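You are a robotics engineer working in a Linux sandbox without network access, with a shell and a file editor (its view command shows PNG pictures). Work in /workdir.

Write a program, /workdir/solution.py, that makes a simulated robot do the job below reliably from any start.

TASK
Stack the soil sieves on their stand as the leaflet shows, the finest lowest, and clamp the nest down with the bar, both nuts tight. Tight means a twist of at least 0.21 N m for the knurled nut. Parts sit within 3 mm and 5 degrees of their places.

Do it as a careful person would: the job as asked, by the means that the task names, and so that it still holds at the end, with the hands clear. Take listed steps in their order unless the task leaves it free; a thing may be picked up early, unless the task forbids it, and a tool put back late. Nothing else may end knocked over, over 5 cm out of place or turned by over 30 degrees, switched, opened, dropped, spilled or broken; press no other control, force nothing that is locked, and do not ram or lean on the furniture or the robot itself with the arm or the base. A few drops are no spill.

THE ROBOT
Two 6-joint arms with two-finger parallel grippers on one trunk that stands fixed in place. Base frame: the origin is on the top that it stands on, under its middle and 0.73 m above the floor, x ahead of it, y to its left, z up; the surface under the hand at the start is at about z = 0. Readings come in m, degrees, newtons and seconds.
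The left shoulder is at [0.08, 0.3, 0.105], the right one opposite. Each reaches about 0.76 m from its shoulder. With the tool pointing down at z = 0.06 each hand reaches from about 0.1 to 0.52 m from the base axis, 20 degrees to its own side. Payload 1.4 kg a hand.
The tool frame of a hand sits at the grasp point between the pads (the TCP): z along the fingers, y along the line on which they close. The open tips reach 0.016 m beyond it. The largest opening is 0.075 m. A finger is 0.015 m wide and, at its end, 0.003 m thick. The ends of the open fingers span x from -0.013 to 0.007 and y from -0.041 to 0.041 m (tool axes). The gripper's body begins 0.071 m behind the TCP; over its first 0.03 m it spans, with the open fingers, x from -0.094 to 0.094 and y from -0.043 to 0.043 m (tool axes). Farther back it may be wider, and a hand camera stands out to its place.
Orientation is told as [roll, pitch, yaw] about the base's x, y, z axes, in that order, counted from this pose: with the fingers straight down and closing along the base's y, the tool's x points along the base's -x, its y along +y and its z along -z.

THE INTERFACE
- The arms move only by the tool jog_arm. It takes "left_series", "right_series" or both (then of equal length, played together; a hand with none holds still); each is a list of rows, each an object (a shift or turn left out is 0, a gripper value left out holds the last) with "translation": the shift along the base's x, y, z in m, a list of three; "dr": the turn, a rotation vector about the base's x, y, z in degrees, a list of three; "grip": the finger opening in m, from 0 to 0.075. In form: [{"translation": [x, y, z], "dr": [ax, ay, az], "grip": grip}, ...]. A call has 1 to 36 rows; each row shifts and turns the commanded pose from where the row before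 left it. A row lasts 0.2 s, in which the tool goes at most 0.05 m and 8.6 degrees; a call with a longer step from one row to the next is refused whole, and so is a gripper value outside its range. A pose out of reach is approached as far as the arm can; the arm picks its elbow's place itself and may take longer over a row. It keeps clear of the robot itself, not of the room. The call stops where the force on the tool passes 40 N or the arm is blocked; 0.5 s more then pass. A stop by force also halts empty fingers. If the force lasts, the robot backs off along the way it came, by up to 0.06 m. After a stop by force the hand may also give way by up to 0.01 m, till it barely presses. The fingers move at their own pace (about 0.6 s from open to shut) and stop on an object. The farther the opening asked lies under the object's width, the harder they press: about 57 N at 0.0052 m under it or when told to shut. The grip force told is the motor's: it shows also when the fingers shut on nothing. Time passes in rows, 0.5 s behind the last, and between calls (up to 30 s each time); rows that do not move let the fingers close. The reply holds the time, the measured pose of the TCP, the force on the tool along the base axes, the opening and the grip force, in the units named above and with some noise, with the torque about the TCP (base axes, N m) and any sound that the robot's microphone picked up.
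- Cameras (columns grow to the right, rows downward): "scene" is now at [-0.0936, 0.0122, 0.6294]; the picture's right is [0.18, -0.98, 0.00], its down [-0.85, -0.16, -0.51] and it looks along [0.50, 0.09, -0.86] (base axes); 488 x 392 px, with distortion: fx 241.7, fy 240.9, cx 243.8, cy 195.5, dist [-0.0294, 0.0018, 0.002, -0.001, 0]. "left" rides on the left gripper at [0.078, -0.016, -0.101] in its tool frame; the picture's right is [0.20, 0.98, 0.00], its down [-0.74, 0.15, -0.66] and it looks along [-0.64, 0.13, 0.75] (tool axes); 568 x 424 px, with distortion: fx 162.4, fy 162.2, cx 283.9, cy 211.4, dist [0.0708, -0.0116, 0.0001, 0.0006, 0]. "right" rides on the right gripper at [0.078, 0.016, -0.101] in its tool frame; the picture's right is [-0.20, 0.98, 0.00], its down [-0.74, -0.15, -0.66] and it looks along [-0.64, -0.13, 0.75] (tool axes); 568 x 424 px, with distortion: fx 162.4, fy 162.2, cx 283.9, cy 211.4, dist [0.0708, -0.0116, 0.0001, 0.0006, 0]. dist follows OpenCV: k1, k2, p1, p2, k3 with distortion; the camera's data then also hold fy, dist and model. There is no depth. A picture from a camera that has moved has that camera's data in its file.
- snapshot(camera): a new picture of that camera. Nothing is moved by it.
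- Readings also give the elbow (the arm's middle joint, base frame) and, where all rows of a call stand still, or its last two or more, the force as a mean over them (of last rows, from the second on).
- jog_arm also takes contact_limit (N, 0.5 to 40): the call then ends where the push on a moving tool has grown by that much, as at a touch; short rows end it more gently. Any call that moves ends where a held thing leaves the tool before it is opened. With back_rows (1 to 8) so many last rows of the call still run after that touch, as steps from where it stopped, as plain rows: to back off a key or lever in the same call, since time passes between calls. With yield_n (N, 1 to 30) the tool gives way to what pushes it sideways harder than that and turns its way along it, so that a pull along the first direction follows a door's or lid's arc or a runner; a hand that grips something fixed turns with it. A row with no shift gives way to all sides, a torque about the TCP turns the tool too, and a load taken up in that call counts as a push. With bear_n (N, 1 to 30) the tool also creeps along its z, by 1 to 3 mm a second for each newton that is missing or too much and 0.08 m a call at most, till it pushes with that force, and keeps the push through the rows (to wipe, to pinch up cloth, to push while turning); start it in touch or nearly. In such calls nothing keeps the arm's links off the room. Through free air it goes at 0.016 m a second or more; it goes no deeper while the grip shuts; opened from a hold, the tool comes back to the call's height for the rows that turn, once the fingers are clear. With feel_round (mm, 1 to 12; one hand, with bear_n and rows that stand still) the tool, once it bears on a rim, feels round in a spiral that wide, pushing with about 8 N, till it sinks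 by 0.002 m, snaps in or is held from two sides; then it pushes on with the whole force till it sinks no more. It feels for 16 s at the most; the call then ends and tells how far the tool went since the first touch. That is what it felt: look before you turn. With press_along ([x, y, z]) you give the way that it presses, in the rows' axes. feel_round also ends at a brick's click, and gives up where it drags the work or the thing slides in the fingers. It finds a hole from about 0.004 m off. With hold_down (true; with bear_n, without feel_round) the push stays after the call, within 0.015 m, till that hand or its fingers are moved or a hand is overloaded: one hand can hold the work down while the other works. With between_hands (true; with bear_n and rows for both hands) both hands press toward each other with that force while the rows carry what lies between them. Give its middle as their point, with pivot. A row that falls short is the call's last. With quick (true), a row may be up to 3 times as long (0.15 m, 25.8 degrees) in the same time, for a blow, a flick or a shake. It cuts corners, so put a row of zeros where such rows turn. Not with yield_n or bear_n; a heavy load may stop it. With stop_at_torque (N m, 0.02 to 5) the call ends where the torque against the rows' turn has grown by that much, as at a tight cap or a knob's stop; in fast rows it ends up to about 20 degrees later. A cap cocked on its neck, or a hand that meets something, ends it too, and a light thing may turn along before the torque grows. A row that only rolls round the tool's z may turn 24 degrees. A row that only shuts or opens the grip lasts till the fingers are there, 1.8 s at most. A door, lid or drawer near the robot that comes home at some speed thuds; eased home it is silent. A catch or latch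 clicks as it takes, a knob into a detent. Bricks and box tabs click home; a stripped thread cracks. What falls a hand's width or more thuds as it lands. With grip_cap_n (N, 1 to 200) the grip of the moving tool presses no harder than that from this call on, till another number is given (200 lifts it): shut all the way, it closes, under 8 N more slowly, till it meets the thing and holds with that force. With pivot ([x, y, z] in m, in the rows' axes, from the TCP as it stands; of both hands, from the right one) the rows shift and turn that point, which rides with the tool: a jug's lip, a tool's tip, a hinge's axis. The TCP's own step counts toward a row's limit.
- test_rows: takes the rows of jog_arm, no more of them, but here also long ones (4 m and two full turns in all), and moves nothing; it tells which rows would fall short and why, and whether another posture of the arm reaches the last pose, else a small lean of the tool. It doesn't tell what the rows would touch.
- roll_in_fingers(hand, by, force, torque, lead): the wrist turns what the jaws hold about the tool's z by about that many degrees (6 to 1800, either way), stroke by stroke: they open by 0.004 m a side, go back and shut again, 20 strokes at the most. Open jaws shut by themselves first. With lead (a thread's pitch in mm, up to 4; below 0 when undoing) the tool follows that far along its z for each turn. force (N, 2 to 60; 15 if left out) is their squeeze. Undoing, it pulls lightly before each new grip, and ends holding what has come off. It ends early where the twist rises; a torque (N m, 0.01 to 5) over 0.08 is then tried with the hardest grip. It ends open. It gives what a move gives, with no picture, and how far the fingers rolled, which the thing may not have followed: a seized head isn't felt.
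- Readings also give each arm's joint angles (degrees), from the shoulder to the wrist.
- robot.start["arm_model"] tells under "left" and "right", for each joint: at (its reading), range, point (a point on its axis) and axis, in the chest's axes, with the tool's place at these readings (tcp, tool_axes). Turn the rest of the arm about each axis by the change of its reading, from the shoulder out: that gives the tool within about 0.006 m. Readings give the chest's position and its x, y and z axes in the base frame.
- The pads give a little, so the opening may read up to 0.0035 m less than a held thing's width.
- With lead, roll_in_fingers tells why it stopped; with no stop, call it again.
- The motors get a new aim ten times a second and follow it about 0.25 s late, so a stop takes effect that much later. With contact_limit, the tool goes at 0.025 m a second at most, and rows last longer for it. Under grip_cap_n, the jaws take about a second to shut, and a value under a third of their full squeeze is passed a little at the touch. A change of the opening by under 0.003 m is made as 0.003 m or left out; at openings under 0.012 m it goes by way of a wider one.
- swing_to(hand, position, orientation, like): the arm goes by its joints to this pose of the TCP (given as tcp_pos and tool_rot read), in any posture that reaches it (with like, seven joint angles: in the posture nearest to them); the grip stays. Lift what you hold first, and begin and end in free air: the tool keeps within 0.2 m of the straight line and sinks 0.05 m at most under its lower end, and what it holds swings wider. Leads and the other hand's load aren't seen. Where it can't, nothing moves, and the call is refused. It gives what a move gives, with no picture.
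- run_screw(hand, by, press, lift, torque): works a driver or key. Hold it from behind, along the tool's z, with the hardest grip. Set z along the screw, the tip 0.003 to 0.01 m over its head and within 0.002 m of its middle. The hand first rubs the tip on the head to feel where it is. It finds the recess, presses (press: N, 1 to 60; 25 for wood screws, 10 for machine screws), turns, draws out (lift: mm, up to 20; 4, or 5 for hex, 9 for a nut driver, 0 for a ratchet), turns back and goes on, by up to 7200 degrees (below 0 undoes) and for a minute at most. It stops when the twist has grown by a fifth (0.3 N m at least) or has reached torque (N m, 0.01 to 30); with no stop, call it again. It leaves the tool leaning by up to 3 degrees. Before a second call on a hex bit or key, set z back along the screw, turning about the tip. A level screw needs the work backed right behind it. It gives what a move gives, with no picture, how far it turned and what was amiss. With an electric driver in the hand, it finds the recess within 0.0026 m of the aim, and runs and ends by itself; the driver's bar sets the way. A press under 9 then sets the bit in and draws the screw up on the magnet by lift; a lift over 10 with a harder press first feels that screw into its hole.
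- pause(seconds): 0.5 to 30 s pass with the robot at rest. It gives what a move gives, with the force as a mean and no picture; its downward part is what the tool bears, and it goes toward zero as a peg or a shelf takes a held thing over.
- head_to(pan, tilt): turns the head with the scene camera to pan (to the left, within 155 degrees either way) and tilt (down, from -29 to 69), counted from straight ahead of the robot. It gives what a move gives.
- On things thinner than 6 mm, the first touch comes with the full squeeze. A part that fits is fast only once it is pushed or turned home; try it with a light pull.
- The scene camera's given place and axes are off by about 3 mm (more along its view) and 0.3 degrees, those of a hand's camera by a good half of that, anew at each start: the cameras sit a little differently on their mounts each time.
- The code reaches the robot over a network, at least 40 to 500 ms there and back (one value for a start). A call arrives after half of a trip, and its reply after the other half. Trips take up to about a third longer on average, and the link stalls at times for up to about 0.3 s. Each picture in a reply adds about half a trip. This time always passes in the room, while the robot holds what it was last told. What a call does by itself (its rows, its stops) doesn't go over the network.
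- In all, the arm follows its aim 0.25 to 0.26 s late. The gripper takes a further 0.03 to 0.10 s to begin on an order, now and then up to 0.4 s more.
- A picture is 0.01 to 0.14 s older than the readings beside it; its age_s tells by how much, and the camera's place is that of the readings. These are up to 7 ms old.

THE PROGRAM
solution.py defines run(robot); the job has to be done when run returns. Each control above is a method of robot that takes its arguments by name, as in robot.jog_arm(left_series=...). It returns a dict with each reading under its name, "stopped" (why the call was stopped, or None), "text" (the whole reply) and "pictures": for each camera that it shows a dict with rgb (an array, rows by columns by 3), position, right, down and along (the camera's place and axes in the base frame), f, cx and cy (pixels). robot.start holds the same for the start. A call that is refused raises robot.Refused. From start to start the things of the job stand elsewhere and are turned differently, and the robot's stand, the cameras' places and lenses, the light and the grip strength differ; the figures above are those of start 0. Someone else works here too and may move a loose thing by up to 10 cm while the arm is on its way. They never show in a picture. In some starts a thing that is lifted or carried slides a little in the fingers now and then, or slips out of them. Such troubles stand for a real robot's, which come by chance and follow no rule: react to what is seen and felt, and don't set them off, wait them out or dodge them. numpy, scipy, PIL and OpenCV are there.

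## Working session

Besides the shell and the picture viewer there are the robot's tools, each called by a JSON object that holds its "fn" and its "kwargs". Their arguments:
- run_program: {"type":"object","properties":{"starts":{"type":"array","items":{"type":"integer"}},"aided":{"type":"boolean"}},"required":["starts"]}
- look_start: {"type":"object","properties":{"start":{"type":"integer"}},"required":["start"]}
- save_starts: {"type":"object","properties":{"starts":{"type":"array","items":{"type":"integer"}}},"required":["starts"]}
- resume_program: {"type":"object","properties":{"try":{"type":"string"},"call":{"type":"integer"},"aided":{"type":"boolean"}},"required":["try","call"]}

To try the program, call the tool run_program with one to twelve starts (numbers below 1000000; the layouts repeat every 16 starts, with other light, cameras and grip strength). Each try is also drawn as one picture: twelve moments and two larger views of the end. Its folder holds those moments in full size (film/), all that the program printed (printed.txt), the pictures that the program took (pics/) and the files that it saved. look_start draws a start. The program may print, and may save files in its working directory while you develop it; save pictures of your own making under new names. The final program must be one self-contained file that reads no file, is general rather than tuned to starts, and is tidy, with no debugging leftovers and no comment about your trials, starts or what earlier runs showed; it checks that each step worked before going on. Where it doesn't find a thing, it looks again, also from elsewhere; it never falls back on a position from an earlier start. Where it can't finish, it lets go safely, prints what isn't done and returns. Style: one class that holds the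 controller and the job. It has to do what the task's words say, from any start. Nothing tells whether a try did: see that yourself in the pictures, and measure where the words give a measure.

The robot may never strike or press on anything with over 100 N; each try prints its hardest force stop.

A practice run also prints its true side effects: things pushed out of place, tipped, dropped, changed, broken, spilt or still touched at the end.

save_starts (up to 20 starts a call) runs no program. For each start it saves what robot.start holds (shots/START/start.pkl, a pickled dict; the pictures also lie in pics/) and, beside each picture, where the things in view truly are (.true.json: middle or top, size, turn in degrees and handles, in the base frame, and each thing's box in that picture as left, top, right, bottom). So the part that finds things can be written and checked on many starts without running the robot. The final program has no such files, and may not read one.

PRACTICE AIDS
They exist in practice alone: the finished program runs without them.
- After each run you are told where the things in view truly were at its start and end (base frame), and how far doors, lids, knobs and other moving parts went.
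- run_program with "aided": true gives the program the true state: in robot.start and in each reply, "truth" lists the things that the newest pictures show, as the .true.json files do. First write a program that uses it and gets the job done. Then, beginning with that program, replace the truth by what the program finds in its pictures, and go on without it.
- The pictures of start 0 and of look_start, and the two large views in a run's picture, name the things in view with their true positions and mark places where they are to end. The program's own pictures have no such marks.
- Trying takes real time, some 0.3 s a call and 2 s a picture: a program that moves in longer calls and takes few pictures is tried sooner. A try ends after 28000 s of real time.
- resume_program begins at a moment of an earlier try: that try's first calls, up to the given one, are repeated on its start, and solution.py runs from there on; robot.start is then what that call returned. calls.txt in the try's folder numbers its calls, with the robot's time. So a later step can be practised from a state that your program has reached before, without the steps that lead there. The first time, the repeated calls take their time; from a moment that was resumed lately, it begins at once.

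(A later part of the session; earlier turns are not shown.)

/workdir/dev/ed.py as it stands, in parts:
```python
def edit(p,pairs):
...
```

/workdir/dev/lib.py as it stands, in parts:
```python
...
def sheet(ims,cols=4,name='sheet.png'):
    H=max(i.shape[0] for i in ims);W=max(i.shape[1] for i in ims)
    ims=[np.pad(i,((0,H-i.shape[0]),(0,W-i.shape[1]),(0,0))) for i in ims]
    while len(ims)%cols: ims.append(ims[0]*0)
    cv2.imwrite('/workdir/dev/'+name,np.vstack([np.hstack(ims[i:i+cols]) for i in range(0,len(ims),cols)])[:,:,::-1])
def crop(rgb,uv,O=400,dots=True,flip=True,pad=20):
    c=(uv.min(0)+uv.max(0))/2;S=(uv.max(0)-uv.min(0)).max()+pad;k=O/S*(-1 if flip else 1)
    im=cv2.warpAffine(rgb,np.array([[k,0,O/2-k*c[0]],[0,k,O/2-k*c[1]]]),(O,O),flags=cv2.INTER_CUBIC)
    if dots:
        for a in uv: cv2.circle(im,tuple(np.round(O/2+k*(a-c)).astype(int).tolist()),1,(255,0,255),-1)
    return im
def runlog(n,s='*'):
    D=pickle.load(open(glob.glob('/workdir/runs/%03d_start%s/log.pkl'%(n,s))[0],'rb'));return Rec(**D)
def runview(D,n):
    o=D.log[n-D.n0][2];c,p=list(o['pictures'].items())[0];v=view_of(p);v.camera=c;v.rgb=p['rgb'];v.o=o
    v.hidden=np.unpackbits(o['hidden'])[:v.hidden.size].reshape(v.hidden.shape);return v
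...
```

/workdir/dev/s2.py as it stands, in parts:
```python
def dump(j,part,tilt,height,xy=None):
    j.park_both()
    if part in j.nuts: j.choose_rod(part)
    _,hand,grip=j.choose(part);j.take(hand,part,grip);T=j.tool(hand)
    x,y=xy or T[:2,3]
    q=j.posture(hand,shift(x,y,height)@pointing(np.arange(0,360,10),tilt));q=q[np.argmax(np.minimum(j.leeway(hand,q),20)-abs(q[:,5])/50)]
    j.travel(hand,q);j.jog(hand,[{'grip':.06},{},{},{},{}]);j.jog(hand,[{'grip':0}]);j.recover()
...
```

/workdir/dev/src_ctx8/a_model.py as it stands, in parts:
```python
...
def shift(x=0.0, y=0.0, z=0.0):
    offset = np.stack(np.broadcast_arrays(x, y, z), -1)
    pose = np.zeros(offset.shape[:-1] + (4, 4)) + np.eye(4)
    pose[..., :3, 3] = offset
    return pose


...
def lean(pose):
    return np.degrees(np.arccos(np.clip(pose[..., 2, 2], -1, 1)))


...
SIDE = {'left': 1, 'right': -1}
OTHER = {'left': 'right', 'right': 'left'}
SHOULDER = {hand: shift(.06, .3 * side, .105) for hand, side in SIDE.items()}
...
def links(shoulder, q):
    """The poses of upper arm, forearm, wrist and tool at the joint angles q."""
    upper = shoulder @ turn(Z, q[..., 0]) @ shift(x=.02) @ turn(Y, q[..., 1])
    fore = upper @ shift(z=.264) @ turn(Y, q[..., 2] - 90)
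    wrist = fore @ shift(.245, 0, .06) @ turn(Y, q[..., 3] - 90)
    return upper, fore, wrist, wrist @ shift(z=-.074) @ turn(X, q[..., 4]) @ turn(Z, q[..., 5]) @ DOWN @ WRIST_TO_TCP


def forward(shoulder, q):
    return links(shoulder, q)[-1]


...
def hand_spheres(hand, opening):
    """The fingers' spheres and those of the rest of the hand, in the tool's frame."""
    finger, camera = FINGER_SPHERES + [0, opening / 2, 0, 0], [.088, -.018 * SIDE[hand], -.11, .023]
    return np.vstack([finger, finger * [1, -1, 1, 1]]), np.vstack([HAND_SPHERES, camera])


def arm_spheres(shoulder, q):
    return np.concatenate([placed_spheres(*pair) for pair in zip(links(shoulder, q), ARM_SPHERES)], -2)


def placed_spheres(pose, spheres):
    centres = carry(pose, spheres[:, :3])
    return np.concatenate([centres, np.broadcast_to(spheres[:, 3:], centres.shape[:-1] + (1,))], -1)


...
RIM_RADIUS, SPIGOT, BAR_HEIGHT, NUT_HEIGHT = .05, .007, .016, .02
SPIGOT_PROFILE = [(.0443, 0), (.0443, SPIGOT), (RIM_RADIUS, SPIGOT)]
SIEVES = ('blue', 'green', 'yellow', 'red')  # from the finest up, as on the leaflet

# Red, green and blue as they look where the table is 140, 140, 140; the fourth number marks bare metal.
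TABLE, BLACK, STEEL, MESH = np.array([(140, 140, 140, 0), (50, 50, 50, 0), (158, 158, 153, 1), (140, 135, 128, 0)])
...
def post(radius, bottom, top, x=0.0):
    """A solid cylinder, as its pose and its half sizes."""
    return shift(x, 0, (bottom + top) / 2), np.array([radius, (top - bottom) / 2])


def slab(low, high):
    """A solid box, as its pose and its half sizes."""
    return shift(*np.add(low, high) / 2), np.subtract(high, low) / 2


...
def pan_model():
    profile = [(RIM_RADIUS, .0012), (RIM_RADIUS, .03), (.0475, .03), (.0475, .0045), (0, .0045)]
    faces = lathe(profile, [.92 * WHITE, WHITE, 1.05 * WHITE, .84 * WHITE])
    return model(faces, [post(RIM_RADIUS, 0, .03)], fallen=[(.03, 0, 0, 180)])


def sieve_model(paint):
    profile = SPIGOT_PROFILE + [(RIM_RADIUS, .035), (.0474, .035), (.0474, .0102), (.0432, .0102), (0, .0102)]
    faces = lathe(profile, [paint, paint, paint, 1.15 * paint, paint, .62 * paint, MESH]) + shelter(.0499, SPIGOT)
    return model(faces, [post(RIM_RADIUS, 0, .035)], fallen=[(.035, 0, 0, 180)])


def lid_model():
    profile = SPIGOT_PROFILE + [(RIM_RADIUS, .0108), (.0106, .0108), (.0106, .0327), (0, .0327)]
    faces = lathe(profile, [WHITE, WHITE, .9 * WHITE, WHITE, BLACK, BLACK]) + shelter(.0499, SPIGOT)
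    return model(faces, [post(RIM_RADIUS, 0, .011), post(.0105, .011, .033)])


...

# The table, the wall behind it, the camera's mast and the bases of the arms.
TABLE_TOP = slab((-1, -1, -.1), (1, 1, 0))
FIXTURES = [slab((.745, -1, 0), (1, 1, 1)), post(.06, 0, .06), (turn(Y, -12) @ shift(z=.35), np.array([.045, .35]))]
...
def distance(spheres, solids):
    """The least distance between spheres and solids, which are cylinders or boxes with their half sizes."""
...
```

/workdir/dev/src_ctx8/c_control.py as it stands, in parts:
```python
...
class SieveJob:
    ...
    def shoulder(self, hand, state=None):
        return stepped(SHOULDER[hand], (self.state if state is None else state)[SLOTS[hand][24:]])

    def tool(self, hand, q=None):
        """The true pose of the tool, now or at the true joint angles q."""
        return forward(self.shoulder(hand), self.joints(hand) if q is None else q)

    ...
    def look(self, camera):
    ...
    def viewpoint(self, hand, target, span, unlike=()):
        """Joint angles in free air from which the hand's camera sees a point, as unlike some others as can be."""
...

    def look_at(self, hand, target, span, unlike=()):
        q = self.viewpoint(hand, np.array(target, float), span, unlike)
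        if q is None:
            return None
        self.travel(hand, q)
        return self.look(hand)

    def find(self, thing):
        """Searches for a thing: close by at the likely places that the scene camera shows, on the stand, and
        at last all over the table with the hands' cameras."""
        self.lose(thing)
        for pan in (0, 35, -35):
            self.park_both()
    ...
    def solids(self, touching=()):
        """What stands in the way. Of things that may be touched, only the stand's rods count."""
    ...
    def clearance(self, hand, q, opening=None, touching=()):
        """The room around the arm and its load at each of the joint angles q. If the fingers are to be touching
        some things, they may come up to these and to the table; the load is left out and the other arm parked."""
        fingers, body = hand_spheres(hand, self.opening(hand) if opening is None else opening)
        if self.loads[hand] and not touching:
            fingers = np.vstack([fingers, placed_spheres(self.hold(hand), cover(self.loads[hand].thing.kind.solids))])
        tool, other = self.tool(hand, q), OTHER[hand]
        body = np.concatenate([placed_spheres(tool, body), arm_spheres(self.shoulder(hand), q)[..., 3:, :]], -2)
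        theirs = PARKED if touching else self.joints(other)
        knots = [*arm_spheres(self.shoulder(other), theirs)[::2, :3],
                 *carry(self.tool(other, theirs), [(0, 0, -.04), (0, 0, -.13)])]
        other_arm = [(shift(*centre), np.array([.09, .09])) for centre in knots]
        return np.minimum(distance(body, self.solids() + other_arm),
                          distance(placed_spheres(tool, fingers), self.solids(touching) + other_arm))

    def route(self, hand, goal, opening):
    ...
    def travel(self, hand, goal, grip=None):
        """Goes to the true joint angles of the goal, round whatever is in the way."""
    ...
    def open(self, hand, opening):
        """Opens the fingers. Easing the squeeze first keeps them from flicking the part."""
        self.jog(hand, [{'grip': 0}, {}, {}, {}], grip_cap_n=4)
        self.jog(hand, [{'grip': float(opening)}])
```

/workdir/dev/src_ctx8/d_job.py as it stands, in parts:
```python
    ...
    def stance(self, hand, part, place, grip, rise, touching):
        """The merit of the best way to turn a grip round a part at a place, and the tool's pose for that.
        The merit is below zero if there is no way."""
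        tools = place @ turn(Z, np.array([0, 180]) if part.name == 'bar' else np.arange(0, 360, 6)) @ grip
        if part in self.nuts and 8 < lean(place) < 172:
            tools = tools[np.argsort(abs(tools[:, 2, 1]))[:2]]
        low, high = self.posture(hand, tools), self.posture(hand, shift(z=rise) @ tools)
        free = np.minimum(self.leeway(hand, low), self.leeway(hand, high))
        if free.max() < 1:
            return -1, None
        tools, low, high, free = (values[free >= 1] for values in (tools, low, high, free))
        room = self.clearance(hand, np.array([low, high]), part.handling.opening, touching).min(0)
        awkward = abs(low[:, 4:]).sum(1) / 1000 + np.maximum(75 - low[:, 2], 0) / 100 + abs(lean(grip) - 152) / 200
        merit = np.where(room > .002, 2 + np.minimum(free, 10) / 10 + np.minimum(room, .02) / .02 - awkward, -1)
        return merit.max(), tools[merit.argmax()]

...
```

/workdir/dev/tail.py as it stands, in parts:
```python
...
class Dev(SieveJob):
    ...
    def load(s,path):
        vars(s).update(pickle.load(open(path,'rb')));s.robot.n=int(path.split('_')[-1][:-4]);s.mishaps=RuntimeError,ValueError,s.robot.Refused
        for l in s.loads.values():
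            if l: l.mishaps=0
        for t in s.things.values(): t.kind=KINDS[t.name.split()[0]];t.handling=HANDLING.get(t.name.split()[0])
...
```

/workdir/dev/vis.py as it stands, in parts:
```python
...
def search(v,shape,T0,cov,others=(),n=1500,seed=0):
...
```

```bash
cd /workdir; head -c 2500 runs/037_start13/out.txt; python3 - <<'E'
import pickle,re,collections
R=pickle.load(open('runs/037_start13/self.pkl','rb'));print(len(R))
c=collections.Counter(re.sub(r'[\d.]+','N',r[2]['text'])[:160] for r in R)
for k,v in c.most_common(12): print(v,k)
E
```

```text
  route left 2 0.1s room 0.105
  #1 jog_ l 13 t3.3 [0.289, 0.2978, 0.4514] F [-0.5, 1.7, -2.5] T [-0.04, -0.02, -0.07] w 0.0749 0.1   
  route right 2 0.1s room 0.115
  #2 jog_ r 13 t6.5 [0.2871, -0.3, 0.4503] F [0.8, -2.3, -0.6] T [0.04, 0.05, 0.0] w 0.0749 0.1   
{'stopped': None, 'text': 'every row is in reach', 'every row is in reach': '', 'truth': [{'name': 'sieve stand', 'centre': [0.315, 0.048, 0.096], 'size': [0.2, 0.135, 0.191], 'yaw': 87.0, 'tilt': 0, 'foot_top_z': [0.0, 0.191]}, {'name': 'sieve pan', 'centre': [0.426, -0.147, 0.015], 'size': [0.1, 0.1, 0.03], 'yaw': 90.0, 'tilt': 0, 'foot_top_z': [0.0, 0.03]}, {'name': 'blue sieve', 'centre': [0.341, 0.431, 0.018], 'size': [0.1, 0.1, 0.035], 'yaw': 95.0, 'tilt': 0, 'foot_top_z': [0.0, 0.035]}, {'name': 'green sieve', 'centre': [0.273, -0.333, 0.018], 'size': [0.1, 0.1, 0.035], 'yaw': 13.0, 'tilt': 0, 'foot_top_z': [0.0, 0.035]}, {'name': 'yellow sieve', 'centre': [0.422, 0.228, 0.018], 'size': [0.1, 0.1, 0.035], 'yaw': -87.0, 'tilt': 0, 'foot_top_z': [0.0, 0.035]}, {'name': 'red sieve', 'centre': [0.272, -0.161, 0.018], 'size': [0.1, 0.1, 0.035], 'yaw': 112.0, 'tilt': 0, 'foot_top_z': [0.0, 0.035]}, {'name': 'sieve lid', 'centre': [0.249, 0.258, 0.017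], 'size': [0.1, 0.1, 0.033], 'yaw': -125.0, 'tilt': 0, 'foot_top_z': [0.0, 0.033], 'handles': [[0.249, 0.258, 0.023]]}, {'name': 'clamp bar', 'centre': [0.533, 0.461, 0.008], 'size': [0.192, 0.038, 0.016], 'yaw': -176.0, 'tilt': 0, 'foot_top_z': [0.0, 0.016]}, {'name': 'knurled nut', 'centre': [0.386, -0.274, 0.01], 'size': [0.032, 0.032, 0.02], 'yaw': -84.0, 'tilt': 0, 'foot_top_z': [0.0, 0.02]}, {'name': 'knurled nut', 'centre': [0.405, -0.396, 0.01], 'size': [0.032, 0.032, 0.02], 'yaw': -21.0, 'tilt': 0, 'foot_top_z': [0.0, 0.02]}], 'pictures': {}}
{'stopped': None, 'text': 'every row is in reach', 'every row is in reach': '', 'truth': [{'name': 'sieve stand', 'centre': [0.315, 0.048, 0.096], 'size': [0.2, 0.135, 0.191], 'yaw': 87.0, 'tilt': 0, 'foot_top_z': [0.0, 0.191]}, {'name': 'sieve pan', 'centre': [0.426, -0.147, 0.015], 'size': [0.1, 0.1, 0.03], 'yaw': 90.0, 'tilt': 0, 'foot_top_z': [0.0, 0.03]}, {'name': 'blue sieve', 'centre': [0.341, 0.431, 0.018], 'size': [0.1, 0.1, 0.035], 'yaw': 95.0, 'tilt': 0, 'foot_top_z': [0.0, 0.035]}, {'name': 'green sieve', 'centre': [0.273, -0.333, 0.018], 'size': [0.1, 0.1, 0.035], 'yaw': 13.0, 'tilt': 0, 'foot_top_z': [0.0, 0.035]}, {'name': 'yellow sieve', 'centre': [0.422, 0.228, 0.018], 'size': [0.1, 0520
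297 every row is in reach
17 right hand would fall short: row N (row N: the arm would meet the robot's body; short by N m and N degrees; no clear posture reaches the last pose from here; it
16 left hand would fall short: row N, N (row N: the arm would meet the robot's body; short by N m and N degrees; no clear posture reaches the last pose from here; 
14 left hand would fall short: row N (row N: the arm would meet the robot's body; short by N m and N degrees; no clear posture reaches the last pose from here; it 
14 right hand would fall short: row N, N, N (row N: the arm would meet the robot's body; short by N m and N degrees; no clear posture reaches the last pose from he
12 left hand would fall short: row N, N, N (row N: the arm would meet the robot's body; short by N m and N degrees; no clear posture reaches the last pose from her
12 left hand would fall short: row N, N, N, N, N, N (row N: the arm would meet the robot's body; short by N m and N degrees; no clear posture reaches the last pose
11 right hand would fall short: row N, N, N, N, N (row N: the arm would meet the robot's body; short by N m and N degrees; no clear posture reaches the last pose f
11 right hand would fall short: row N, N, N, N (row N: the arm would meet the robot's body; short by N m and N degrees; no clear posture reaches the last pose from
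10 left hand would fall short: row N, N, N, N, N (row N: the arm would meet the robot's body; short by N m and N degrees; no clear posture reaches the last pose fr
10 left hand would fall short: row N, N, N, N, N, N, N, N, N (row N: the arm would meet the robot's body; short by N m and N degrees; no clear posture reaches the 
10 right hand would fall short: row N, N, N, N, N, N, N, N (row N: the arm would meet the robot's body; short by N m and N degrees; no clear posture reaches the la
```

```bash
cd /workdir; cat > dev/t.py <<'E'
exec(open('/workdir/dev/lib.py').read())
import re
R=pickle.load(open('runs/037_start13/self.pkl','rb'))
ok=[];bad=[]
for h,path,o in R:
    m=re.search(r'row (\d+)',o['text'])
    if not m: ok+=[(h,q) for q in path[20:]]
    elif "body" in o['text']:
        k=int(m[1]);ok+=[(h,q) for q in path[20:k]];bad.append((h,path[k],path[k-1]))
    else: print(o['text'][:200])
def feats(h,q):
    sh=SHOULDER[h];T=forward(sh,q);f,b=hand_spheres(h,.075);F=placed_spheres(T,f);B=placed_spheres(T,b);A=arm_spheres(sh,q)
    base=[(shift(*sh[:2,3])@p,s) for p,s in (slab((-.035,-.1,0),(.035,.1,.01)),post(.05,0,.1))]
    up=lambda S:(norm(S[:,None,:3]-A[None,:5,:3],axis=2)-S[:,None,3]-A[None,:5,3]).min()
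    oth=[(shift(*SHOULDER[OTHER[h]][:2,3])@p,s) for p,s in (slab((-.035,-.1,0),(.035,.1,.01)),post(.05,0,.1))]
    H=np.vstack([F,B,A[10:]])
    return [distance(F,base),distance(B,base),distance(A[10:],base),up(F),up(B),up(A[10:]),distance(np.vstack([H,A[5:10]]),FIXTURES[1:3]),distance(H,oth),norm(T[:2,3]-sh[:2,3]),*T[:3,3]]
Fb=np.array([feats(h,q) for h,q,_ in bad]);Fo=np.array([feats(*a) for a in ok])
pickle.dump((ok,bad),open('/tmp/self.pkl','wb'))
mb=Fb[:,:8].min(1);mo=Fo[:,:8].min(1)
print(len(Fb),np.percentile(mb,[0,10,50,75,90,95,100]),np.percentile(mo,[0,1,5,10]))
for i in np.argsort(-mb)[:25]: print(bad[i][0][0],bad[i][1].round(),(Fb[i]*1e3).round())
E
python3 dev/t.py
```

```text
left hand would fall short: row 23 (row 23: the arm can't take that pose from this posture; short by 0.003 m and 1.0 degrees; another posture of the arm reaches the last pose)
right hand would fall short: row 18, 32, 33, 34, 35 (row 18: the arm can't take that pose from this posture; short by 0.003 m and 1.0 degrees; no clear posture reaches the last pose from here; it does
right hand would fall short: row 20, 22, 23, 24, 25, 26, 27, 28, 29, 30, 31, 32, 33, 34, 35 (row 20: the arm can't take that pose from this posture; short by 0.004 m and 2.0 degrees; another posture o
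220 [-0.0499 -0.0258  0.0007  0.0122  0.0219  0.0267  0.0381] [-0.0357 -0.0074  0.0102  0.0207]
l [ 96.  -6. 131.  77.  -9. -94.] [ 38.  76. 149.  53.  71. 108. 293. 597. 143.  29. 439.  49.]
r [ 99. -53. 163.  37. -21.  71.] [  39.   53.   49.  105.   47.   37.   56.  287.  194.  131. -120.   51.]
l [-42.   4. 131.  74. -13.  65.] [ 37.  79. 145.  55.  74. 110.  85. 302. 148. 103. 158.  48.]
l [ 81. -25. 149.  60. -31.  73.] [ 37.  47.  83.  64.  61.  63. 217. 558. 171. 200. 398.  64.]
r [ 45. -32. 148.  65.  45.  95.] [  36.   43.   90.   60.   54.   64.   89.  310.  155.   88. -148.   55.]
l [-46. -33. 156.  50. -47.  83.] [ 33.  41.  58.  80.  55.  44.  35. 274. 198.  39. 103.  87.]
r [-40.  15. 135.  76. -44. -88.] [  33.   48.  122.   51.   60.   94.  300.  519.  129.   82. -427.   24.]
r [ 38. -67. 142.  74. -24.  72.] [  31.   51.  126.   29.   42.   75.  221.  459.  140.  198. -325.  139.]
l [ 60. -61. 152.  57. -24.  30.] [ 32.  31.  90.  57.  29.  54.  67. 449. 148. 196. 357.  86.]
l [-39. -37. 149.  59. -30.  30.] [ 28.  33.  87.  55.  38.  62.  75. 319. 145.  76. 156.  67.]
r [-77. -66. 154.  65.  35. -59.] [  28.   32.   79.   50.   37.   38.   52.  495.  154.  203. -358.  105.]
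l [-82. -60. 162.  41. -26. -81.] [ 39.  54.  54.  97.  46.  36.  27. 274. 190.  51. 110.  51.]
r [ 38. -12. 136.  71.  13. -38.] [  26.   49.  129.   35.   48.   97.  112.  338.  124.  105. -184.   62.]
l [ 54. -69. 145.  65.  -3. -65.] [ 25.  47. 122.  39.  43.  76.  45. 549. 140. 115. 428. 121.]
l [ 76. -50. 148.  61.  12.  71.] [ 24.  36. 100.  48.  45.  66. 103. 570. 144. 102. 438.  67.]
r [-24. -68. 150.  62. -29.  93.] [  24.   40.   97.   44.   47.   55.  138.  531.  175.  128. -461.  136.]
l [ 89. -63. 151.  59. -27. 108.] [ 24.  34.  94.  44.  44.  56.  77. 564. 187. 177. 446. 131.]
l [  7.  16. 135.  73.  29. -27.] [ 28.  53. 123.  40.  23.  97. 298. 514. 130. 133. 407.  50.]
l [ 49.  -7. 142.  71. -45. -80.] [ 36.  23. 104.  49.  46.  82. 272. 490. 134. 193. 321.  40.]
l [-65. -34. 152.  62.  26. -62.] [ 23.  32.  73.  52.  43.  49. 137. 339. 145. 199. 258.  56.]
r [-20. -11. 145.  68. -25.  60.] [  22.   41.   92.   45.   48.   72.  269.  521.  139.  109. -430.   53.]
l [-15. -71. 149.  70. -44.  79.] [ 22.  38. 101.  36.  40.  54. 117. 357. 165.  97. 139. 159.]
l [ 59. -48. 147.  65.  -5. -81.] [ 22.  37. 103.  44.  45.  68. 111. 547. 139. 106. 431.  69.]
l [-72. -62. 150.  58.  21. -35.] [ 31.  29.  99.  53.  21.  61. 129. 366. 148. 177. 208.  96.]
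r [ 51. -68. 152.  79. -62.  78.] [  21.   24.   82.   35.   26.   34.  199.  441.  171.  213. -377.  176.]
```

```bash
cd /workdir; cat > dev/t.py <<'E'
exec(open('/workdir/dev/lib.py').read())
ok,bad=pickle.load(open('/tmp/self.pkl','rb'))
def F(items,r,z0,rb,hb,w=.075):
    out=[]
    for h in SIDE:
        q=np.array([a[1] for a in items if a[0]==h]);sh=SHOULDER[h];U,_,_,T=links(sh,q);S=np.vstack(hand_spheres(h,w))
        a=distance(placed_spheres(inv(U)@T,S),[post(r,z0,.264)])
        al=np.concatenate([placed_spheres(T,S),arm_spheres(sh,q)[:,3:]],1)
        fx=FIXTURES[1:3]+[(shift(*s[:2,3])@p,z) for s in SHOULDER.values() for p,z in (slab((-.035,-.1,0),(.035,.1,.01)),post(rb,0,hb))]
        out.append(np.minimum(a,distance(al,fx)))
    return np.concatenate(out)
for r,z0,rb,hb in product((.001,.04,.05,.06),(-.06,0),(.05,.06),(.1,.13)):
    b,o=F(bad,r,z0,rb,hb),F(ok,r,z0,rb,hb)
    print(r,z0,rb,hb,(np.percentile(b,[50,75,90,97,100])*1e3).round(),'ok below 0, 2cm: %.3f %.3f'%((o<.002).mean(),(o<.02).mean()),'lost at 97%%: %.3f'%(o<np.percentile(b,97)).mean())
E
python3 dev/t.py
```

```text
0.001 -0.06 0.05 0.1 [13. 24. 29. 34. 39.] ok below 0, 2cm: 0.021 0.061 lost at 97%: 0.122
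0.001 -0.06 0.05 0.13 [ 3. 15. 22. 28. 38.] ok below 0, 2cm: 0.024 0.088 lost at 97%: 0.135
0.001 -0.06 0.06 0.1 [ 6. 21. 27. 33. 39.] ok below 0, 2cm: 0.026 0.076 lost at 97%: 0.136
0.001 -0.06 0.06 0.13 [-4.  8. 19. 27. 38.] ok below 0, 2cm: 0.035 0.111 lost at 97%: 0.149
0.001 0 0.05 0.1 [13. 24. 29. 34. 39.] ok below 0, 2cm: 0.021 0.060 lost at 97%: 0.120
0.001 0 0.05 0.13 [ 3. 15. 22. 28. 38.] ok below 0, 2cm: 0.024 0.088 lost at 97%: 0.134
0.001 0 0.06 0.1 [ 7. 21. 28. 33. 39.] ok below 0, 2cm: 0.026 0.076 lost at 97%: 0.135
0.001 0 0.06 0.13 [-4.  8. 19. 27. 38.] ok below 0, 2cm: 0.035 0.111 lost at 97%: 0.149
0.04 -0.06 0.05 0.1 [-10.  -4.   6.  16.  37.] ok below 0, 2cm: 0.050 0.150 lost at 97%: 0.128
0.04 -0.06 0.05 0.13 [-10.  -4.   6.  16.  37.] ok below 0, 2cm: 0.051 0.152 lost at 97%: 0.130
0.04 -0.06 0.06 0.1 [-10.  -5.   4.  16.  37.] ok below 0, 2cm: 0.051 0.152 lost at 97%: 0.127
0.04 -0.06 0.06 0.13 [-11.  -6.   3.  16.  37.] ok below 0, 2cm: 0.056 0.158 lost at 97%: 0.133
0.04 0 0.05 0.1 [-5.  8. 21. 30. 38.] ok below 0, 2cm: 0.035 0.123 lost at 97%: 0.187
0.04 0 0.05 0.13 [-7.  5. 19. 27. 38.] ok below 0, 2cm: 0.037 0.128 lost at 97%: 0.172
0.04 0 0.06 0.1 [-7.  4. 14. 27. 38.] ok below 0, 2cm: 0.040 0.131 lost at 97%: 0.172
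0.04 0 0.06 0.13 [-10.  -1.  10.  21.  38.] ok below 0, 2cm: 0.048 0.145 lost at 97%: 0.154
0.05 -0.06 0.05 0.1 [-18. -12.   0.  10.  37.] ok below 0, 2cm: 0.090 0.200 lost at 97%: 0.136
0.05 -0.06 0.05 0.13 [-18. -12.   0.  10.  37.] ok below 0, 2cm: 0.090 0.200 lost at 97%: 0.136
0.05 -0.06 0.06 0.1 [-18. -12.  -1.   9.  37.] ok below 0, 2cm: 0.090 0.200 lost at 97%: 0.132
0.05 -0.06 0.06 0.13 [-18. -12.  -2.   9.  37.] ok below 0, 2cm: 0.090 0.201 lost at 97%: 0.133
0.05 0 0.05 0.1 [-11.   5.  19.  25.  37.] ok below 0, 2cm: 0.062 0.163 lost at 97%: 0.198
0.05 0 0.05 0.13 [-12.   4.  16.  25.  37.] ok below 0, 2cm: 0.062 0.164 lost at 97%: 0.197
0.05 0 0.06 0.1 [-13.   2.  12.  25.  37.] ok below 0, 2cm: 0.065 0.168 lost at 97%: 0.203
0.05 0 0.06 0.13 [-14.  -1.  10.  21.  37.] ok below 0, 2cm: 0.068 0.173 lost at 97%: 0.182
0.06 -0.06 0.05 0.1 [-26. -18.  -7.   2.  27.] ok below 0, 2cm: 0.133 0.258 lost at 97%: 0.133
0.06 -0.06 0.05 0.13 [-26. -18.  -7.   2.  27.] ok below 0, 2cm: 0.133 0.258 lost at 97%: 0.133
0.06 -0.06 0.06 0.1 [-26. -18.  -7.   2.  27.] ok below 0, 2cm: 0.134 0.258 lost at 97%: 0.133
0.06 -0.06 0.06 0.13 [-26. -18.  -7.   2.  27.] ok below 0, 2cm: 0.134 0.258 lost at 97%: 0.133
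0.06 0 0.05 0.1 [-14.   2.  12.  23.  31.] ok below 0, 2cm: 0.096 0.214 lost at 97%: 0.238
0.06 0 0.05 0.13 [-14.   1.  12.  22.  31.] ok below 0, 2cm: 0.096 0.215 lost at 97%: 0.233
0.06 0 0.06 0.1 [-15.  -1.  10.  18.  27.] ok below 0, 2cm: 0.099 0.217 lost at 97%: 0.199
0.06 0 0.06 0.13 [-16.  -4.   8.  18.  27.] ok below 0, 2cm: 0.101 0.219 lost at 97%: 0.202
```

```bash
cd /workdir; cat dev/drops.py; python3 dev/drops.py 35 2>&1 | cut -c1-230 | tail -70
```

```text
# drops.py run : what became of each dropped part
import sys,re,glob
for d in sorted(glob.glob('/workdir/runs/%03d_start*'%int(sys.argv[1]))):
    print('####',d[14:]);cur=None
    for l in open(d+'/out.txt'):
        l=l.rstrip()
        if l.startswith('DROP'): cur=l.split()[1];print(l,end=' ');first=True
        elif 'dropped near' in l: print(l.strip()[13:],end=' ')
        elif l.startswith('   ALL') and cur and first:
            first=False;A=eval(l[6:]);key={'pan':'sieve ','lid':'sieve ','bar':'clamp','nut':'knurl'}.get(cur,cur[:3])
            print('->',[(c,t) for n,c,t in A if n.startswith(key) and c[2]!=.096])
        elif 'Could not' in l and 'left the tool' not in l: print('    !',l[10:110])
        elif 'MARK next' in l and cur: print('    done',l.split()[-0:][3:7] and re.sub(r' real.*','',l[13:]));cur=None
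        elif re.search('Not done|Traceback|Error',l): print(l[:150])
Not done: fit the yellow, fit the red, fit the lid, fit the bar, put on nut 1, run down nut 1, put on nut 2, run down nut 2, tighten nut 1, tighten nu
#### 035_start55
DROP pan row 0 of 13 [0.3836 0.0016 0.0787] -> [([0.407, -0.021, 0.015], 0), ([0.281, 0.38, 0.017], 0)]
    done fit the blue 74
DROP blue row 14 of 20 [0.2408 0.2452 0.1202] -> [([0.225, 0.248, 0.042], 40)]
    ! fit the blue yet: the blue is not to be found.
    ! fit the blue yet: the left arm was stopped: row 12 (row 12: the arm would meet the robot's body; sho
    ! fit the blue yet: the left arm was stopped: row 11 (row 11: the arm would meet the robot's body; sho
    ! fit the blue yet: the blue is not to be found.
    ! fit the blue yet: the blue is not to be found.
    ! fit the blue yet: the blue is not to be found.
    ! fit the blue yet: the blue is not to be found.
    ! fit the blue yet: the left arm was stopped: row 6 (row 6: the arm would meet the robot's body; short
    ! fit the blue yet: the left arm was stopped: row 3 (row 3: the arm would meet the robot's body; short
Not done: fit the blue, fit the green, fit the yellow, fit the red, fit the lid, fit the bar, put on nut 1, run down nut 1, put on nut 2, run down nut
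#### 035_start56
DROP pan row 5 of 15 [ 0.2927 -0.1277  0.09  ] -> [([0.347, -0.114, 0.026], 14), ([0.215, 0.197, 0.017], 0)]
    done fit the blue 73
    ! fit the blue yet: the blue was not where it had been.
DROP green row 16 of 20 [ 0.2612 -0.044   0.119 ] -> [([0.286, -0.106, 0.028], 14)]
    done fit the yellow 161
DROP lid row 11 of 17 [0.2703 0.0238 0.2165] -> [([0.265, 0.001, 0.033], 0), ([0.238, 0.202, 0.017], 0)]
    done fit the bar 264
DROP bar row 21 of 24 [0.2669 0.0044 0.2209] -> [([0.355, 0.15, 0.008], 0)]
    done put on nut 1 318
#### 035_start57
DROP pan row 3 of 10 [ 0.411  -0.1057  0.094 ] -> [([0.415, -0.117, 0.027], 16), ([0.153, 0.022, 0.017], 0)]
    done fit the blue 73
    ! fit the blue yet: the blue was not where it had been.
DROP blue row 9 of 16 [0.3717 0.0624 0.1309] -> [([0.368, 0.12, 0.037], 28)]
    done fit the green 151
DROP green row 3 of 21 [ 0.3815 -0.3644  0.0854] -> [([0.362, -0.378, 0.018], 0)]
    done fit the yellow 201
#### 035_start58
DROP pan row 2 of 14 [ 0.3843 -0.1747  0.0895] -> [([0.417, -0.159, 0.015], 0), ([0.292, 0.18, 0.017], 0)]
    done fit the blue 74
DROP green row 19 of 22 [ 0.3444 -0.0349  0.1209] -> [([0.347, -0.065, 0.049], 61)]
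    ! fit the green yet: the green is not to be found.
    ! fit the green yet: the green is not to be found.
    ! fit the green yet: the green is not to be found.
    ! fit the green yet: the green is not to be found.
    ! fit the green yet: the green is not to be found.
    ! fit the green yet: the green is not to be found.
    ! fit the green yet: the green is not to be found.
    ! fit the green yet: the green is not to be found.
    ! fit the green yet: the green is not to be found.
Not done: fit the green, fit the yellow, fit the red, fit the lid, fit the bar, put on nut 1, run down nut 1, put on nut 2, run down nut 2, tighten nu
#### 035_start60
DROP blue row 12 of 18 [0.3409 0.1461 0.1179] -> [([0.344, 0.157, 0.04], 36)]
    ! fit the blue yet: the blue is not to be found.
    ! fit the blue yet: the blue was not where it had been.
    ! fit the blue yet: the blue is not to be found.
    ! fit the blue yet: the blue is not to be found.
    ! fit the blue yet: the blue is not to be found.
    ! fit the blue yet: the blue is not to be found.
    ! fit the blue yet: the blue is not to be found.
    ! fit the blue yet: the blue is not to be found.
    ! fit the blue yet: the blue was not where it had been.
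Not done: fit the blue, fit the green, fit the yellow, fit the red, fit the lid, fit the bar, put on nut 1, run down nut 1, put on nut 2, run down nut
#### 035_start61
DROP pan row 19 of 22 [0.268  0.0424 0.0652] -> [([0.285, 0.048, 0.04], 0), ([0.249, 0.258, 0.017], 0)]
    ! fit the pan yet: the pan is not seen in the fingers.
    done fit the blue 91
DROP blue row 22 of 28 [0.2675 0.0377 0.1326] -> [([0.319, 0.048, 0.062], 13)]
    done fit the green 139
DROP green row 13 of 25 [ 0.1594 -0.0254  0.1254] -> [([0.228, -0.064, 0.027], 13)]
    ! fit the green yet: the right arm was stopped: row 1 (row 1: joint 4 at its end (1 is at the shoulder
    done fit the yellow 200
DROP bar row 4 of 26 [0.4594 0.3067 0.1206] -> [([0.473, 0.355, 0.008], 0)]
    done put on nut 1 334
```

```bash
cd /workdir; for s in 55 58 60; do echo == $s; grep -n "DROP\|MARK" runs/035_start$s/out.txt | cut -c1-100 | head -9; done; grep -A70 "DROP blue" runs/035_start55/out.txt | grep "seek\|MARK\|Could" | head -12;  grep -A70 "DROP green" runs/035_start58/out.txt | grep "seek\|MARK\|Could" | head -12;  grep -A70 "DROP blue" runs/035_start60/out.txt | grep "seek\|MARK\|Could" | head -12
```

```text
== 55
1:== MARK next find the parts 0 real 0 [([0.247, 0.179, 0.096], 0)]
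92:== MARK next fit the pan 26 real 260 [([0.247, 0.179, 0.096], 0), ([0.406, -0.02, 0.015], 0)]
109:DROP pan row 0 of 13
115:== MARK failed 39 real 284 [([0.247, 0.179, 0.096], 0)]
176:== MARK next fit the blue 74 real 353 [([0.247, 0.179, 0.096], 0), ([0.381, 0.58, 0.018], 0)]
194:DROP blue row 14 of 20
200:== MARK failed 88 real 382 [([0.247, 0.179, 0.096], 0)]
285:== MARK failed 142 real 575 [([0.247, 0.179, 0.096], 0)]
318:== MARK failed 161 real 619 [([0.247, 0.179, 0.096], 0)]
== 58
1:== MARK next find the parts 0 real 0 [([0.358, 0.014, 0.096], 0)]
97:== MARK next fit the pan 26 real 269 [([0.358, 0.014, 0.096], 0), ([0.43, -0.172, 0.015], 0)]
116:DROP pan row 2 of 14
122:== MARK failed 40 real 294 [([0.358, 0.014, 0.096], 0)]
183:== MARK next fit the blue 74 real 357 [([0.358, 0.014, 0.096], 0), ([0.319, 0.347, 0.018], 0)]
227:== MARK next fit the green 99 real 406 [([0.358, 0.014, 0.096], 0), ([0.225, -0.43, 0.018], 0)]
246:DROP green row 19 of 22
252:== MARK failed 113 real 438 [([0.358, 0.014, 0.096], 0)]
330:== MARK failed 161 real 622 [([0.358, 0.014, 0.096], 0)]
== 60
1:== MARK next find the parts 0 real 0 [([0.342, 0.072, 0.096], 0)]
89:== MARK next fit the pan 26 real 250 [([0.342, 0.072, 0.096], 0), ([0.523, -0.243, 0.015], 0)]
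152:== MARK next fit the blue 60 real 309 [([0.342, 0.072, 0.096], 0), ([0.304, 0.46, 0.018], 0)]
171:DROP blue row 12 of 18
177:== MARK failed 74 real 336 [([0.342, 0.072, 0.096], 0)]
255:== MARK failed 122 real 492 [([0.342, 0.072, 0.096], 0)]
284:== MARK failed 135 real 526 [([0.342, 0.072, 0.096], 0)]
362:== MARK failed 183 real 709 [([0.342, 0.072, 0.096], 0)]
441:== MARK failed 232 real 903 [([0.342, 0.072, 0.096], 0)]
Could not fit the blue yet: the left arm was stopped: the held thing left the tool.
== MARK failed 88 real 382 [([0.247, 0.179, 0.096], 0)]
  seek @94 blue False ['0.47', '0.06', '0.14']
  seek @96 blue False ['0.18']
  seek @106 blue False ['0.16', '0.25', '0.15', '0.22']
  seek @108 blue False ['0.39']
  seek @113 blue False ['0.46']
  seek @115 blue False ['0.40']
  seek @118 blue False []
  seek @120 blue False []
  seek @122 blue False []
  seek @124 blue False []
Could not fit the green yet: the right arm was stopped: the held thing left the tool.
== MARK failed 113 real 438 [([0.358, 0.014, 0.096], 0)]
  seek @119 green False ['0.39', '0.06', '0.32', '0.15', '0.41', '0.14', '0.21']
  seek @130 green False ['0.25', '0.18', '0.18', '0.21']
  seek @135 green False ['0.21', '0.10', '0.27', '0.49', '0.19', '0.18']
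  seek @137 green False ['0.25', '0.28', '0.07', '0.26', '0.28']
  seek @139 green False ['0.00', '0.00', '0.00', '0.00', '0.00', '0.00', '0.00']
  seek @141 green False ['0.32', '0.23', '0.11', '0.00', '0.26']
  seek @143 green False ['0.00', '0.00', '0.00']
  seek @145 green False []
  seek @147 green False ['0.00', '0.00', '0.00']
  seek @150 green False ['0.00']
Could not fit the blue yet: the left arm was stopped: the held thing left the tool.
== MARK failed 74 real 336 [([0.342, 0.072, 0.096], 0)]
  seek @80 blue False ['0.30', '0.09', '0.23', '0.52', '0.62']
  seek @90 blue False ['0.48', '0.64']
  seek @95 blue False ['0.34', '0.04', '0.28', '0.57', '0.23']
  seek @98 blue False ['0.33']
  seek @100 blue False []
  seek @102 blue False []
  seek @104 blue False []
  seek @106 blue False []
  seek @108 blue False []
  seek @111 blue False ['0.43', '0.41', '0.09']
```

```bash
cd /workdir; cat > dev/t.py <<'E'
exec(open('/workdir/dev/lib.py').read())
ims=[]
for s,ns in ((55,(94,96,106)),(58,(119,130,135)),(60,(80,90,95))):
    D=runlog(35,s)
    for n in ns:
        v=runview(D,n);im=np.ascontiguousarray(v.rgb[::-1,::-1]);cv2.putText(im,'%d %d'%(s,n),(5,20),0,.7,(255,255,255),2);ims.append(im)
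sheet(ims,3)
E
python3 dev/t.py && echo ok
```

```text
ok
```

View /workdir/dev/sheet.png

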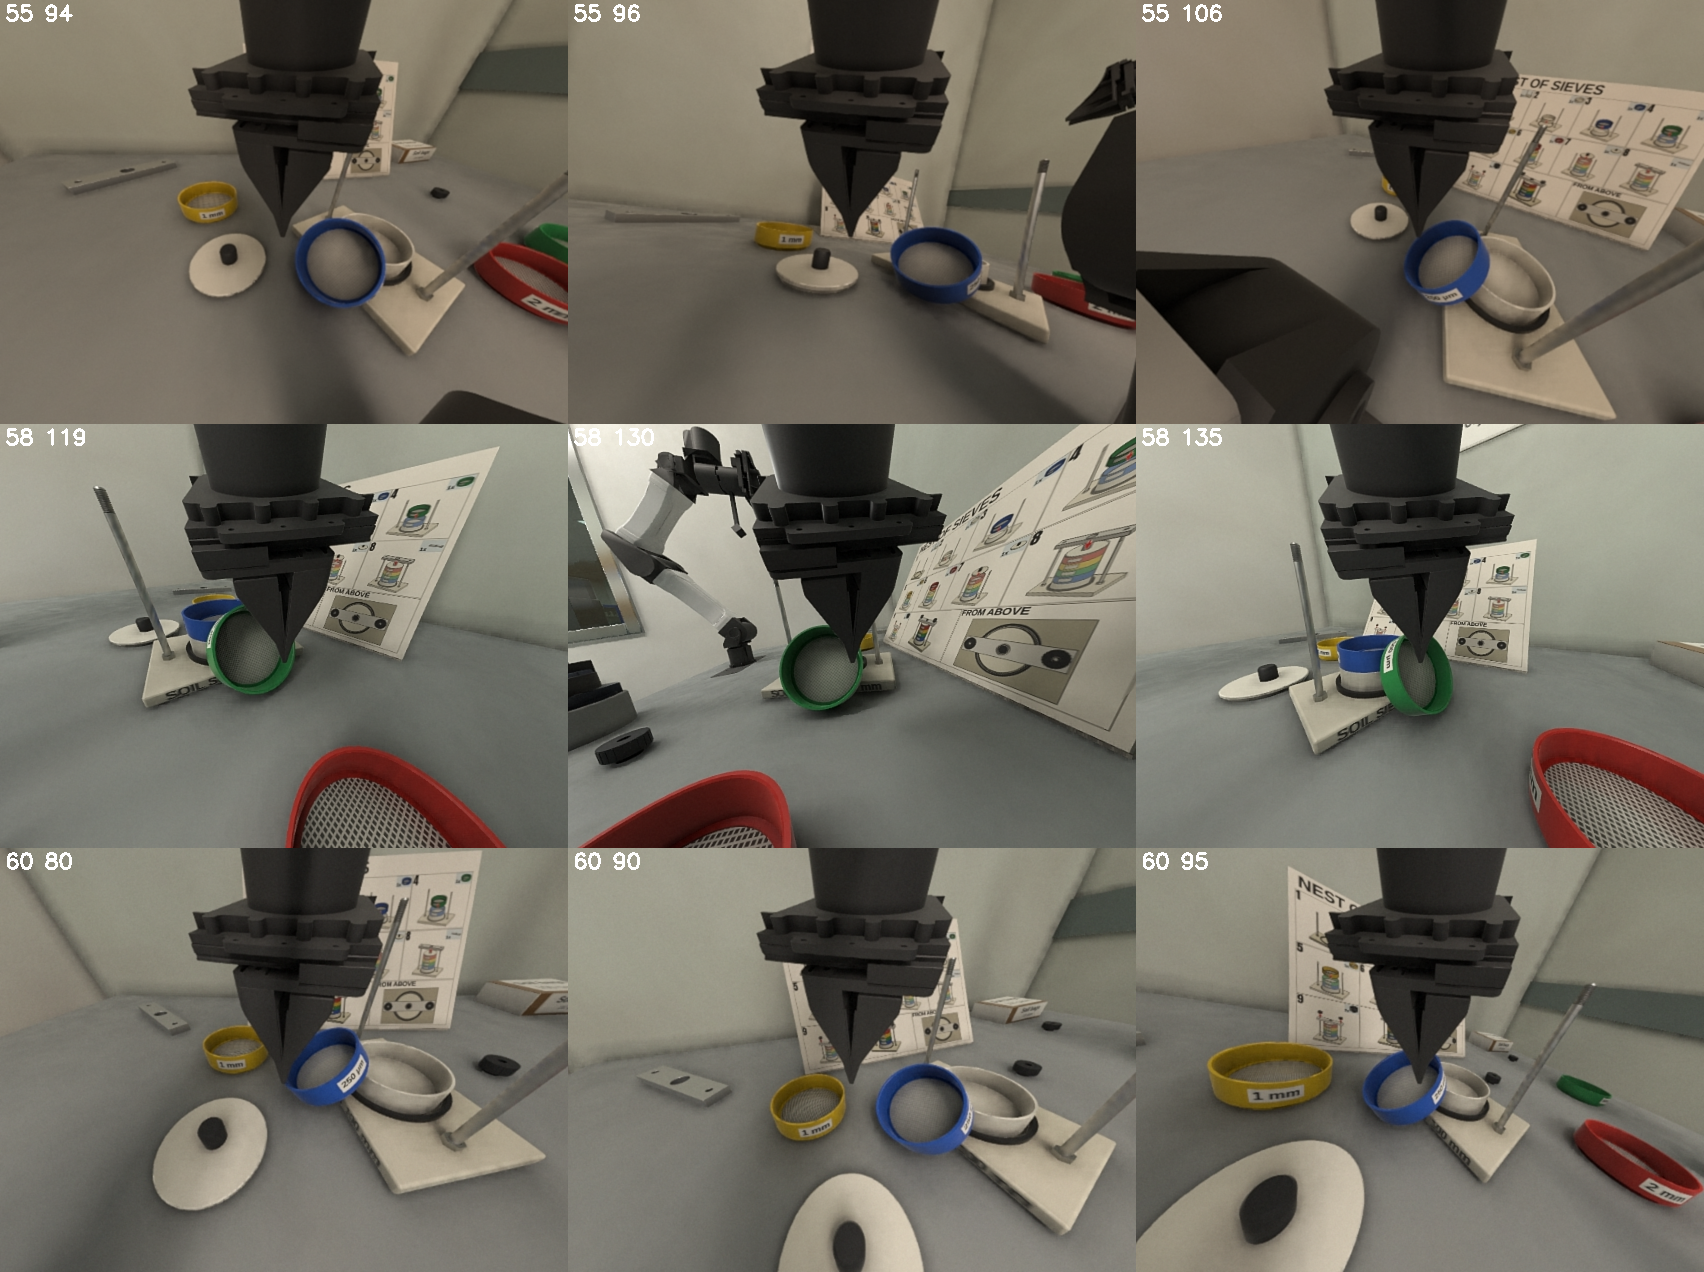

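```bash
cd /workdir; for f in runs/*/; do t=$f/out.txt; [ -f $t ] || t=$f/printed.txt; grep -q "^DROP" $t && continue; grep -H "Could not.*\(left the tool\|not seen in the fingers\)\|FAILED.*left the tool" $t | cut -c1-150; done; ls runs | wc -l; grep -l "left the tool" runs/*/out.txt | xargs grep -L "^DROP"
```

```text
runs/026_start3//out.txt:Could not put on nut 1 yet: the right arm was stopped: stopped in row 7 (right hand): the held thing left the tool; the comma
runs/027_start40//out.txt:Could not put on nut 2 yet: the nut 2 is not seen in the fingers.
runs/027_start40//out.txt:Could not put on nut 2 yet: the nut 2 is not seen in the fingers.
runs/027_start40//out.txt:Could not put on nut 2 yet: the nut 2 is not seen in the fingers.
runs/027_start40//out.txt:Could not put on nut 2 yet: the nut 2 is not seen in the fingers.
runs/027_start40//out.txt:Could not put on nut 2 yet: the nut 2 is not seen in the fingers.
runs/027_start40//out.txt:Could not put on nut 2 yet: the nut 2 is not seen in the fingers.
runs/030_start33//out.txt:Could not put on nut 1 yet: the right arm was stopped: stopped in row 12 (right hand): the held thing left the tool; the com
runs/032_start65//out.txt:Could not fit the bar yet: the bar is not seen in the fingers.
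runs/033_start78//out.txt:Could not fit the lid yet: the right arm was stopped: stopped in row 8 (right hand): the held thing left the tool; the comma
runs/036_start93//printed.txt:Could not put on nut 1 yet: the right arm was stopped: stopped in row 10 (right hand): the held thing left the tool; the
96
runs/026_start3/out.txt
runs/030_start33/out.txt
runs/033_start78/out.txtgrep: runs/002_start6//printed.txt: No such file or directory
grep: runs/002_start6//printed.txt: No such file or directory
```

```bash
cd /workdir; cat > dev/t.py <<'E'
exec(open('/workdir/dev/lib.py').read())
ims=[]
D=runlog(35,54)
for n in (287,295,313):
    v=runview(D,n);im=np.ascontiguousarray(v.rgb[::-1,::-1]);hsv=cv2.cvtColor(im,cv2.COLOR_RGB2HSV)
    m=((hsv[...,0]>18)&(hsv[...,0]<32)&(hsv[...,1]>150)).astype(np.uint8);k,l,st,c=cv2.connectedComponentsWithStats(m);i=1+st[1:,4].argmax();x,y,w,h=st[i,:4]
    ims.append(crop(im,np.array([[x,y],[x+w,y+h]]),500,False,False,30))
sheet(ims,3)
E
python3 dev/t.py && echo ok
```

```text
ok
```

View /workdir/dev/sheet.png

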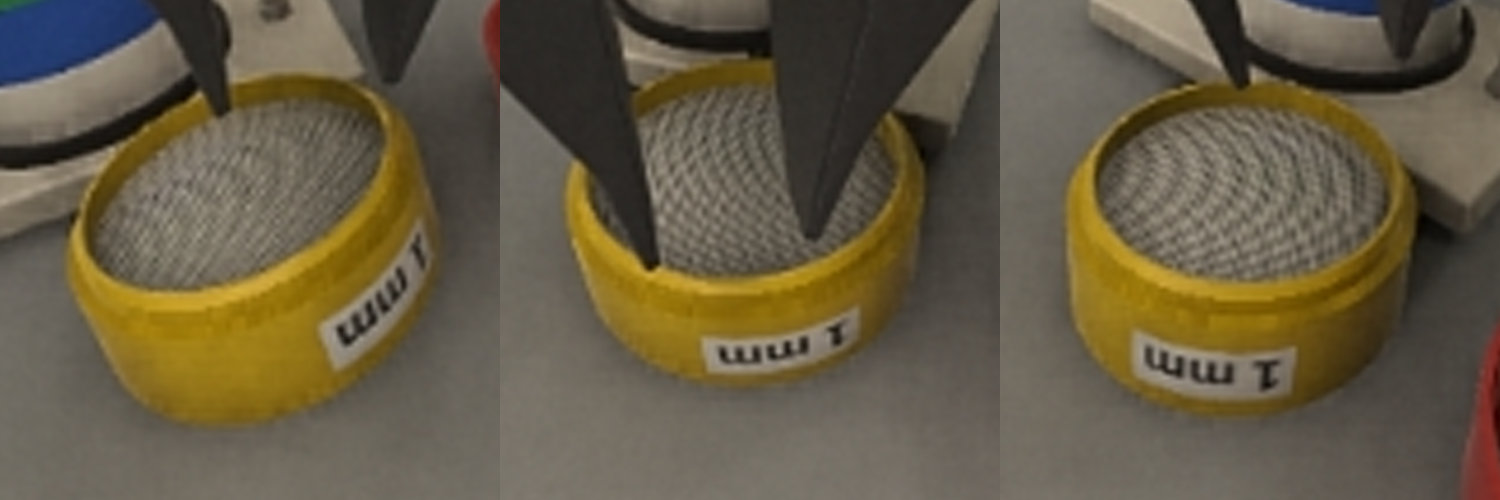

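```bash
cd /workdir; cat dev/ed.py; cat > /tmp/e.py <<'E'
import sys;sys.path.insert(0,'/workdir/dev')
from ed import edit
edit('src/a_model.py',[
("""SIEVES = ('blue', 'green', 'yellow', 'red')  # from the finest up, as on the leaflet
""","""SIEVES = ('blue', 'green', 'yellow', 'red')  # from the finest up, as on the leaflet
LEANING = [(height, yaw, 0, pitch) for height, pitch in ((.026, 35), (.04, 60)) for yaw in range(0, 360, 30)]
"""),
("fallen=[(.03, 0, 0, 180)])","fallen=[(.03, 0, 0, 180), *LEANING])"),
("fallen=[(.035, 0, 0, 180)])","fallen=[(.035, 0, 0, 180), *LEANING])"),
("[post(RIM_RADIUS, 0, .011), post(.0105, .011, .033)])","[post(RIM_RADIUS, 0, .011), post(.0105, .011, .033)], fallen=LEANING)"),
("""# The table, the wall behind it, the camera's mast and the bases of the arms.
""","""# The upper arm in its own frame; the table, the wall behind it, the camera's mast and the bases of the arms.
UPPER_ARM = post(.05, -.06, .264)
"""),
])
edit('src/c_control.py',[
("""        tool, other = self.tool(hand, q), OTHER[hand]
""","""        (upper, _, _, tool), other = links(self.shoulder(hand), q), OTHER[hand]
        to_itself = distance(placed_spheres(inv(upper) @ tool, np.vstack([fingers, body])), [UPPER_ARM])
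"""),
("""        return np.minimum(distance(body, self.solids() + other_arm),
                          distance(placed_spheres(tool, fingers), self.solids(touching) + other_arm))
""","""        return np.min([to_itself, distance(body, self.solids() + other_arm),
                       distance(placed_spheres(tool, fingers), self.solids(touching) + other_arm)], 0)
"""),
("""    def look_at(self, hand, target, span, unlike=()):
        q = self.viewpoint(hand, np.array(target, float), span, unlike)
        if q is None:
            return None
        self.travel(hand, q)
        return self.look(hand)
""","""    def look_at(self, hand, target, span, unlike=()):
        \"\"\"A picture of a point from the hand's camera, or None if the hand can't get to where it sees it.\"\"\"
        q = self.viewpoint(hand, np.array(target, float), span, unlike)
        if q is None:
            return None
        try:
            self.travel(hand, q)
        except RuntimeError as error:
            print(f'Could not take a look: {error}.')
            return None
        return self.look(hand)
"""),
])
edit('src/d_job.py',[
("""        if part in self.nuts and 8 < lean(place) < 172:
            tools = tools[np.argsort(abs(tools[:, 2, 1]))[:2]]
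""","""        if part.name != 'bar' and 8 < lean(place) < 172:  # the fingers come straight down, so they must close level
            tools = tools[abs(tools[:, 2, 1]) < (.06 if part in self.nuts else .3)]
"""),
])
E
python3 /tmp/e.py; grep -n "def grips" -A5 src/d_job.py
```

```text
def edit(p,pairs):
    p='/workdir/'+p;s=open(p).read()
    for a,b in pairs:
        if isinstance(a,tuple):
            i=s.index(a[0]);k=s.index(a[1],i) if a[1] else len(s);s=s[:i]+b+s[k:]
        else:
            assert s.count(a)==1,(s.count(a),a);s=s.replace(a,b)
    open(p,'w').write(s)
8:    def grips(self, part):
9-        """The tool's poses in a part's frame that hold it from above."""
10-        return [shift(-.005, aside, part.handling.height) @ pointing(0, tilt)
11-                for tilt in range(20, 50, 4) for aside in {part.handling.aside, -part.handling.aside}]
12-
13-    def stance(self, hand, part, place, grip, rise, touching):
```

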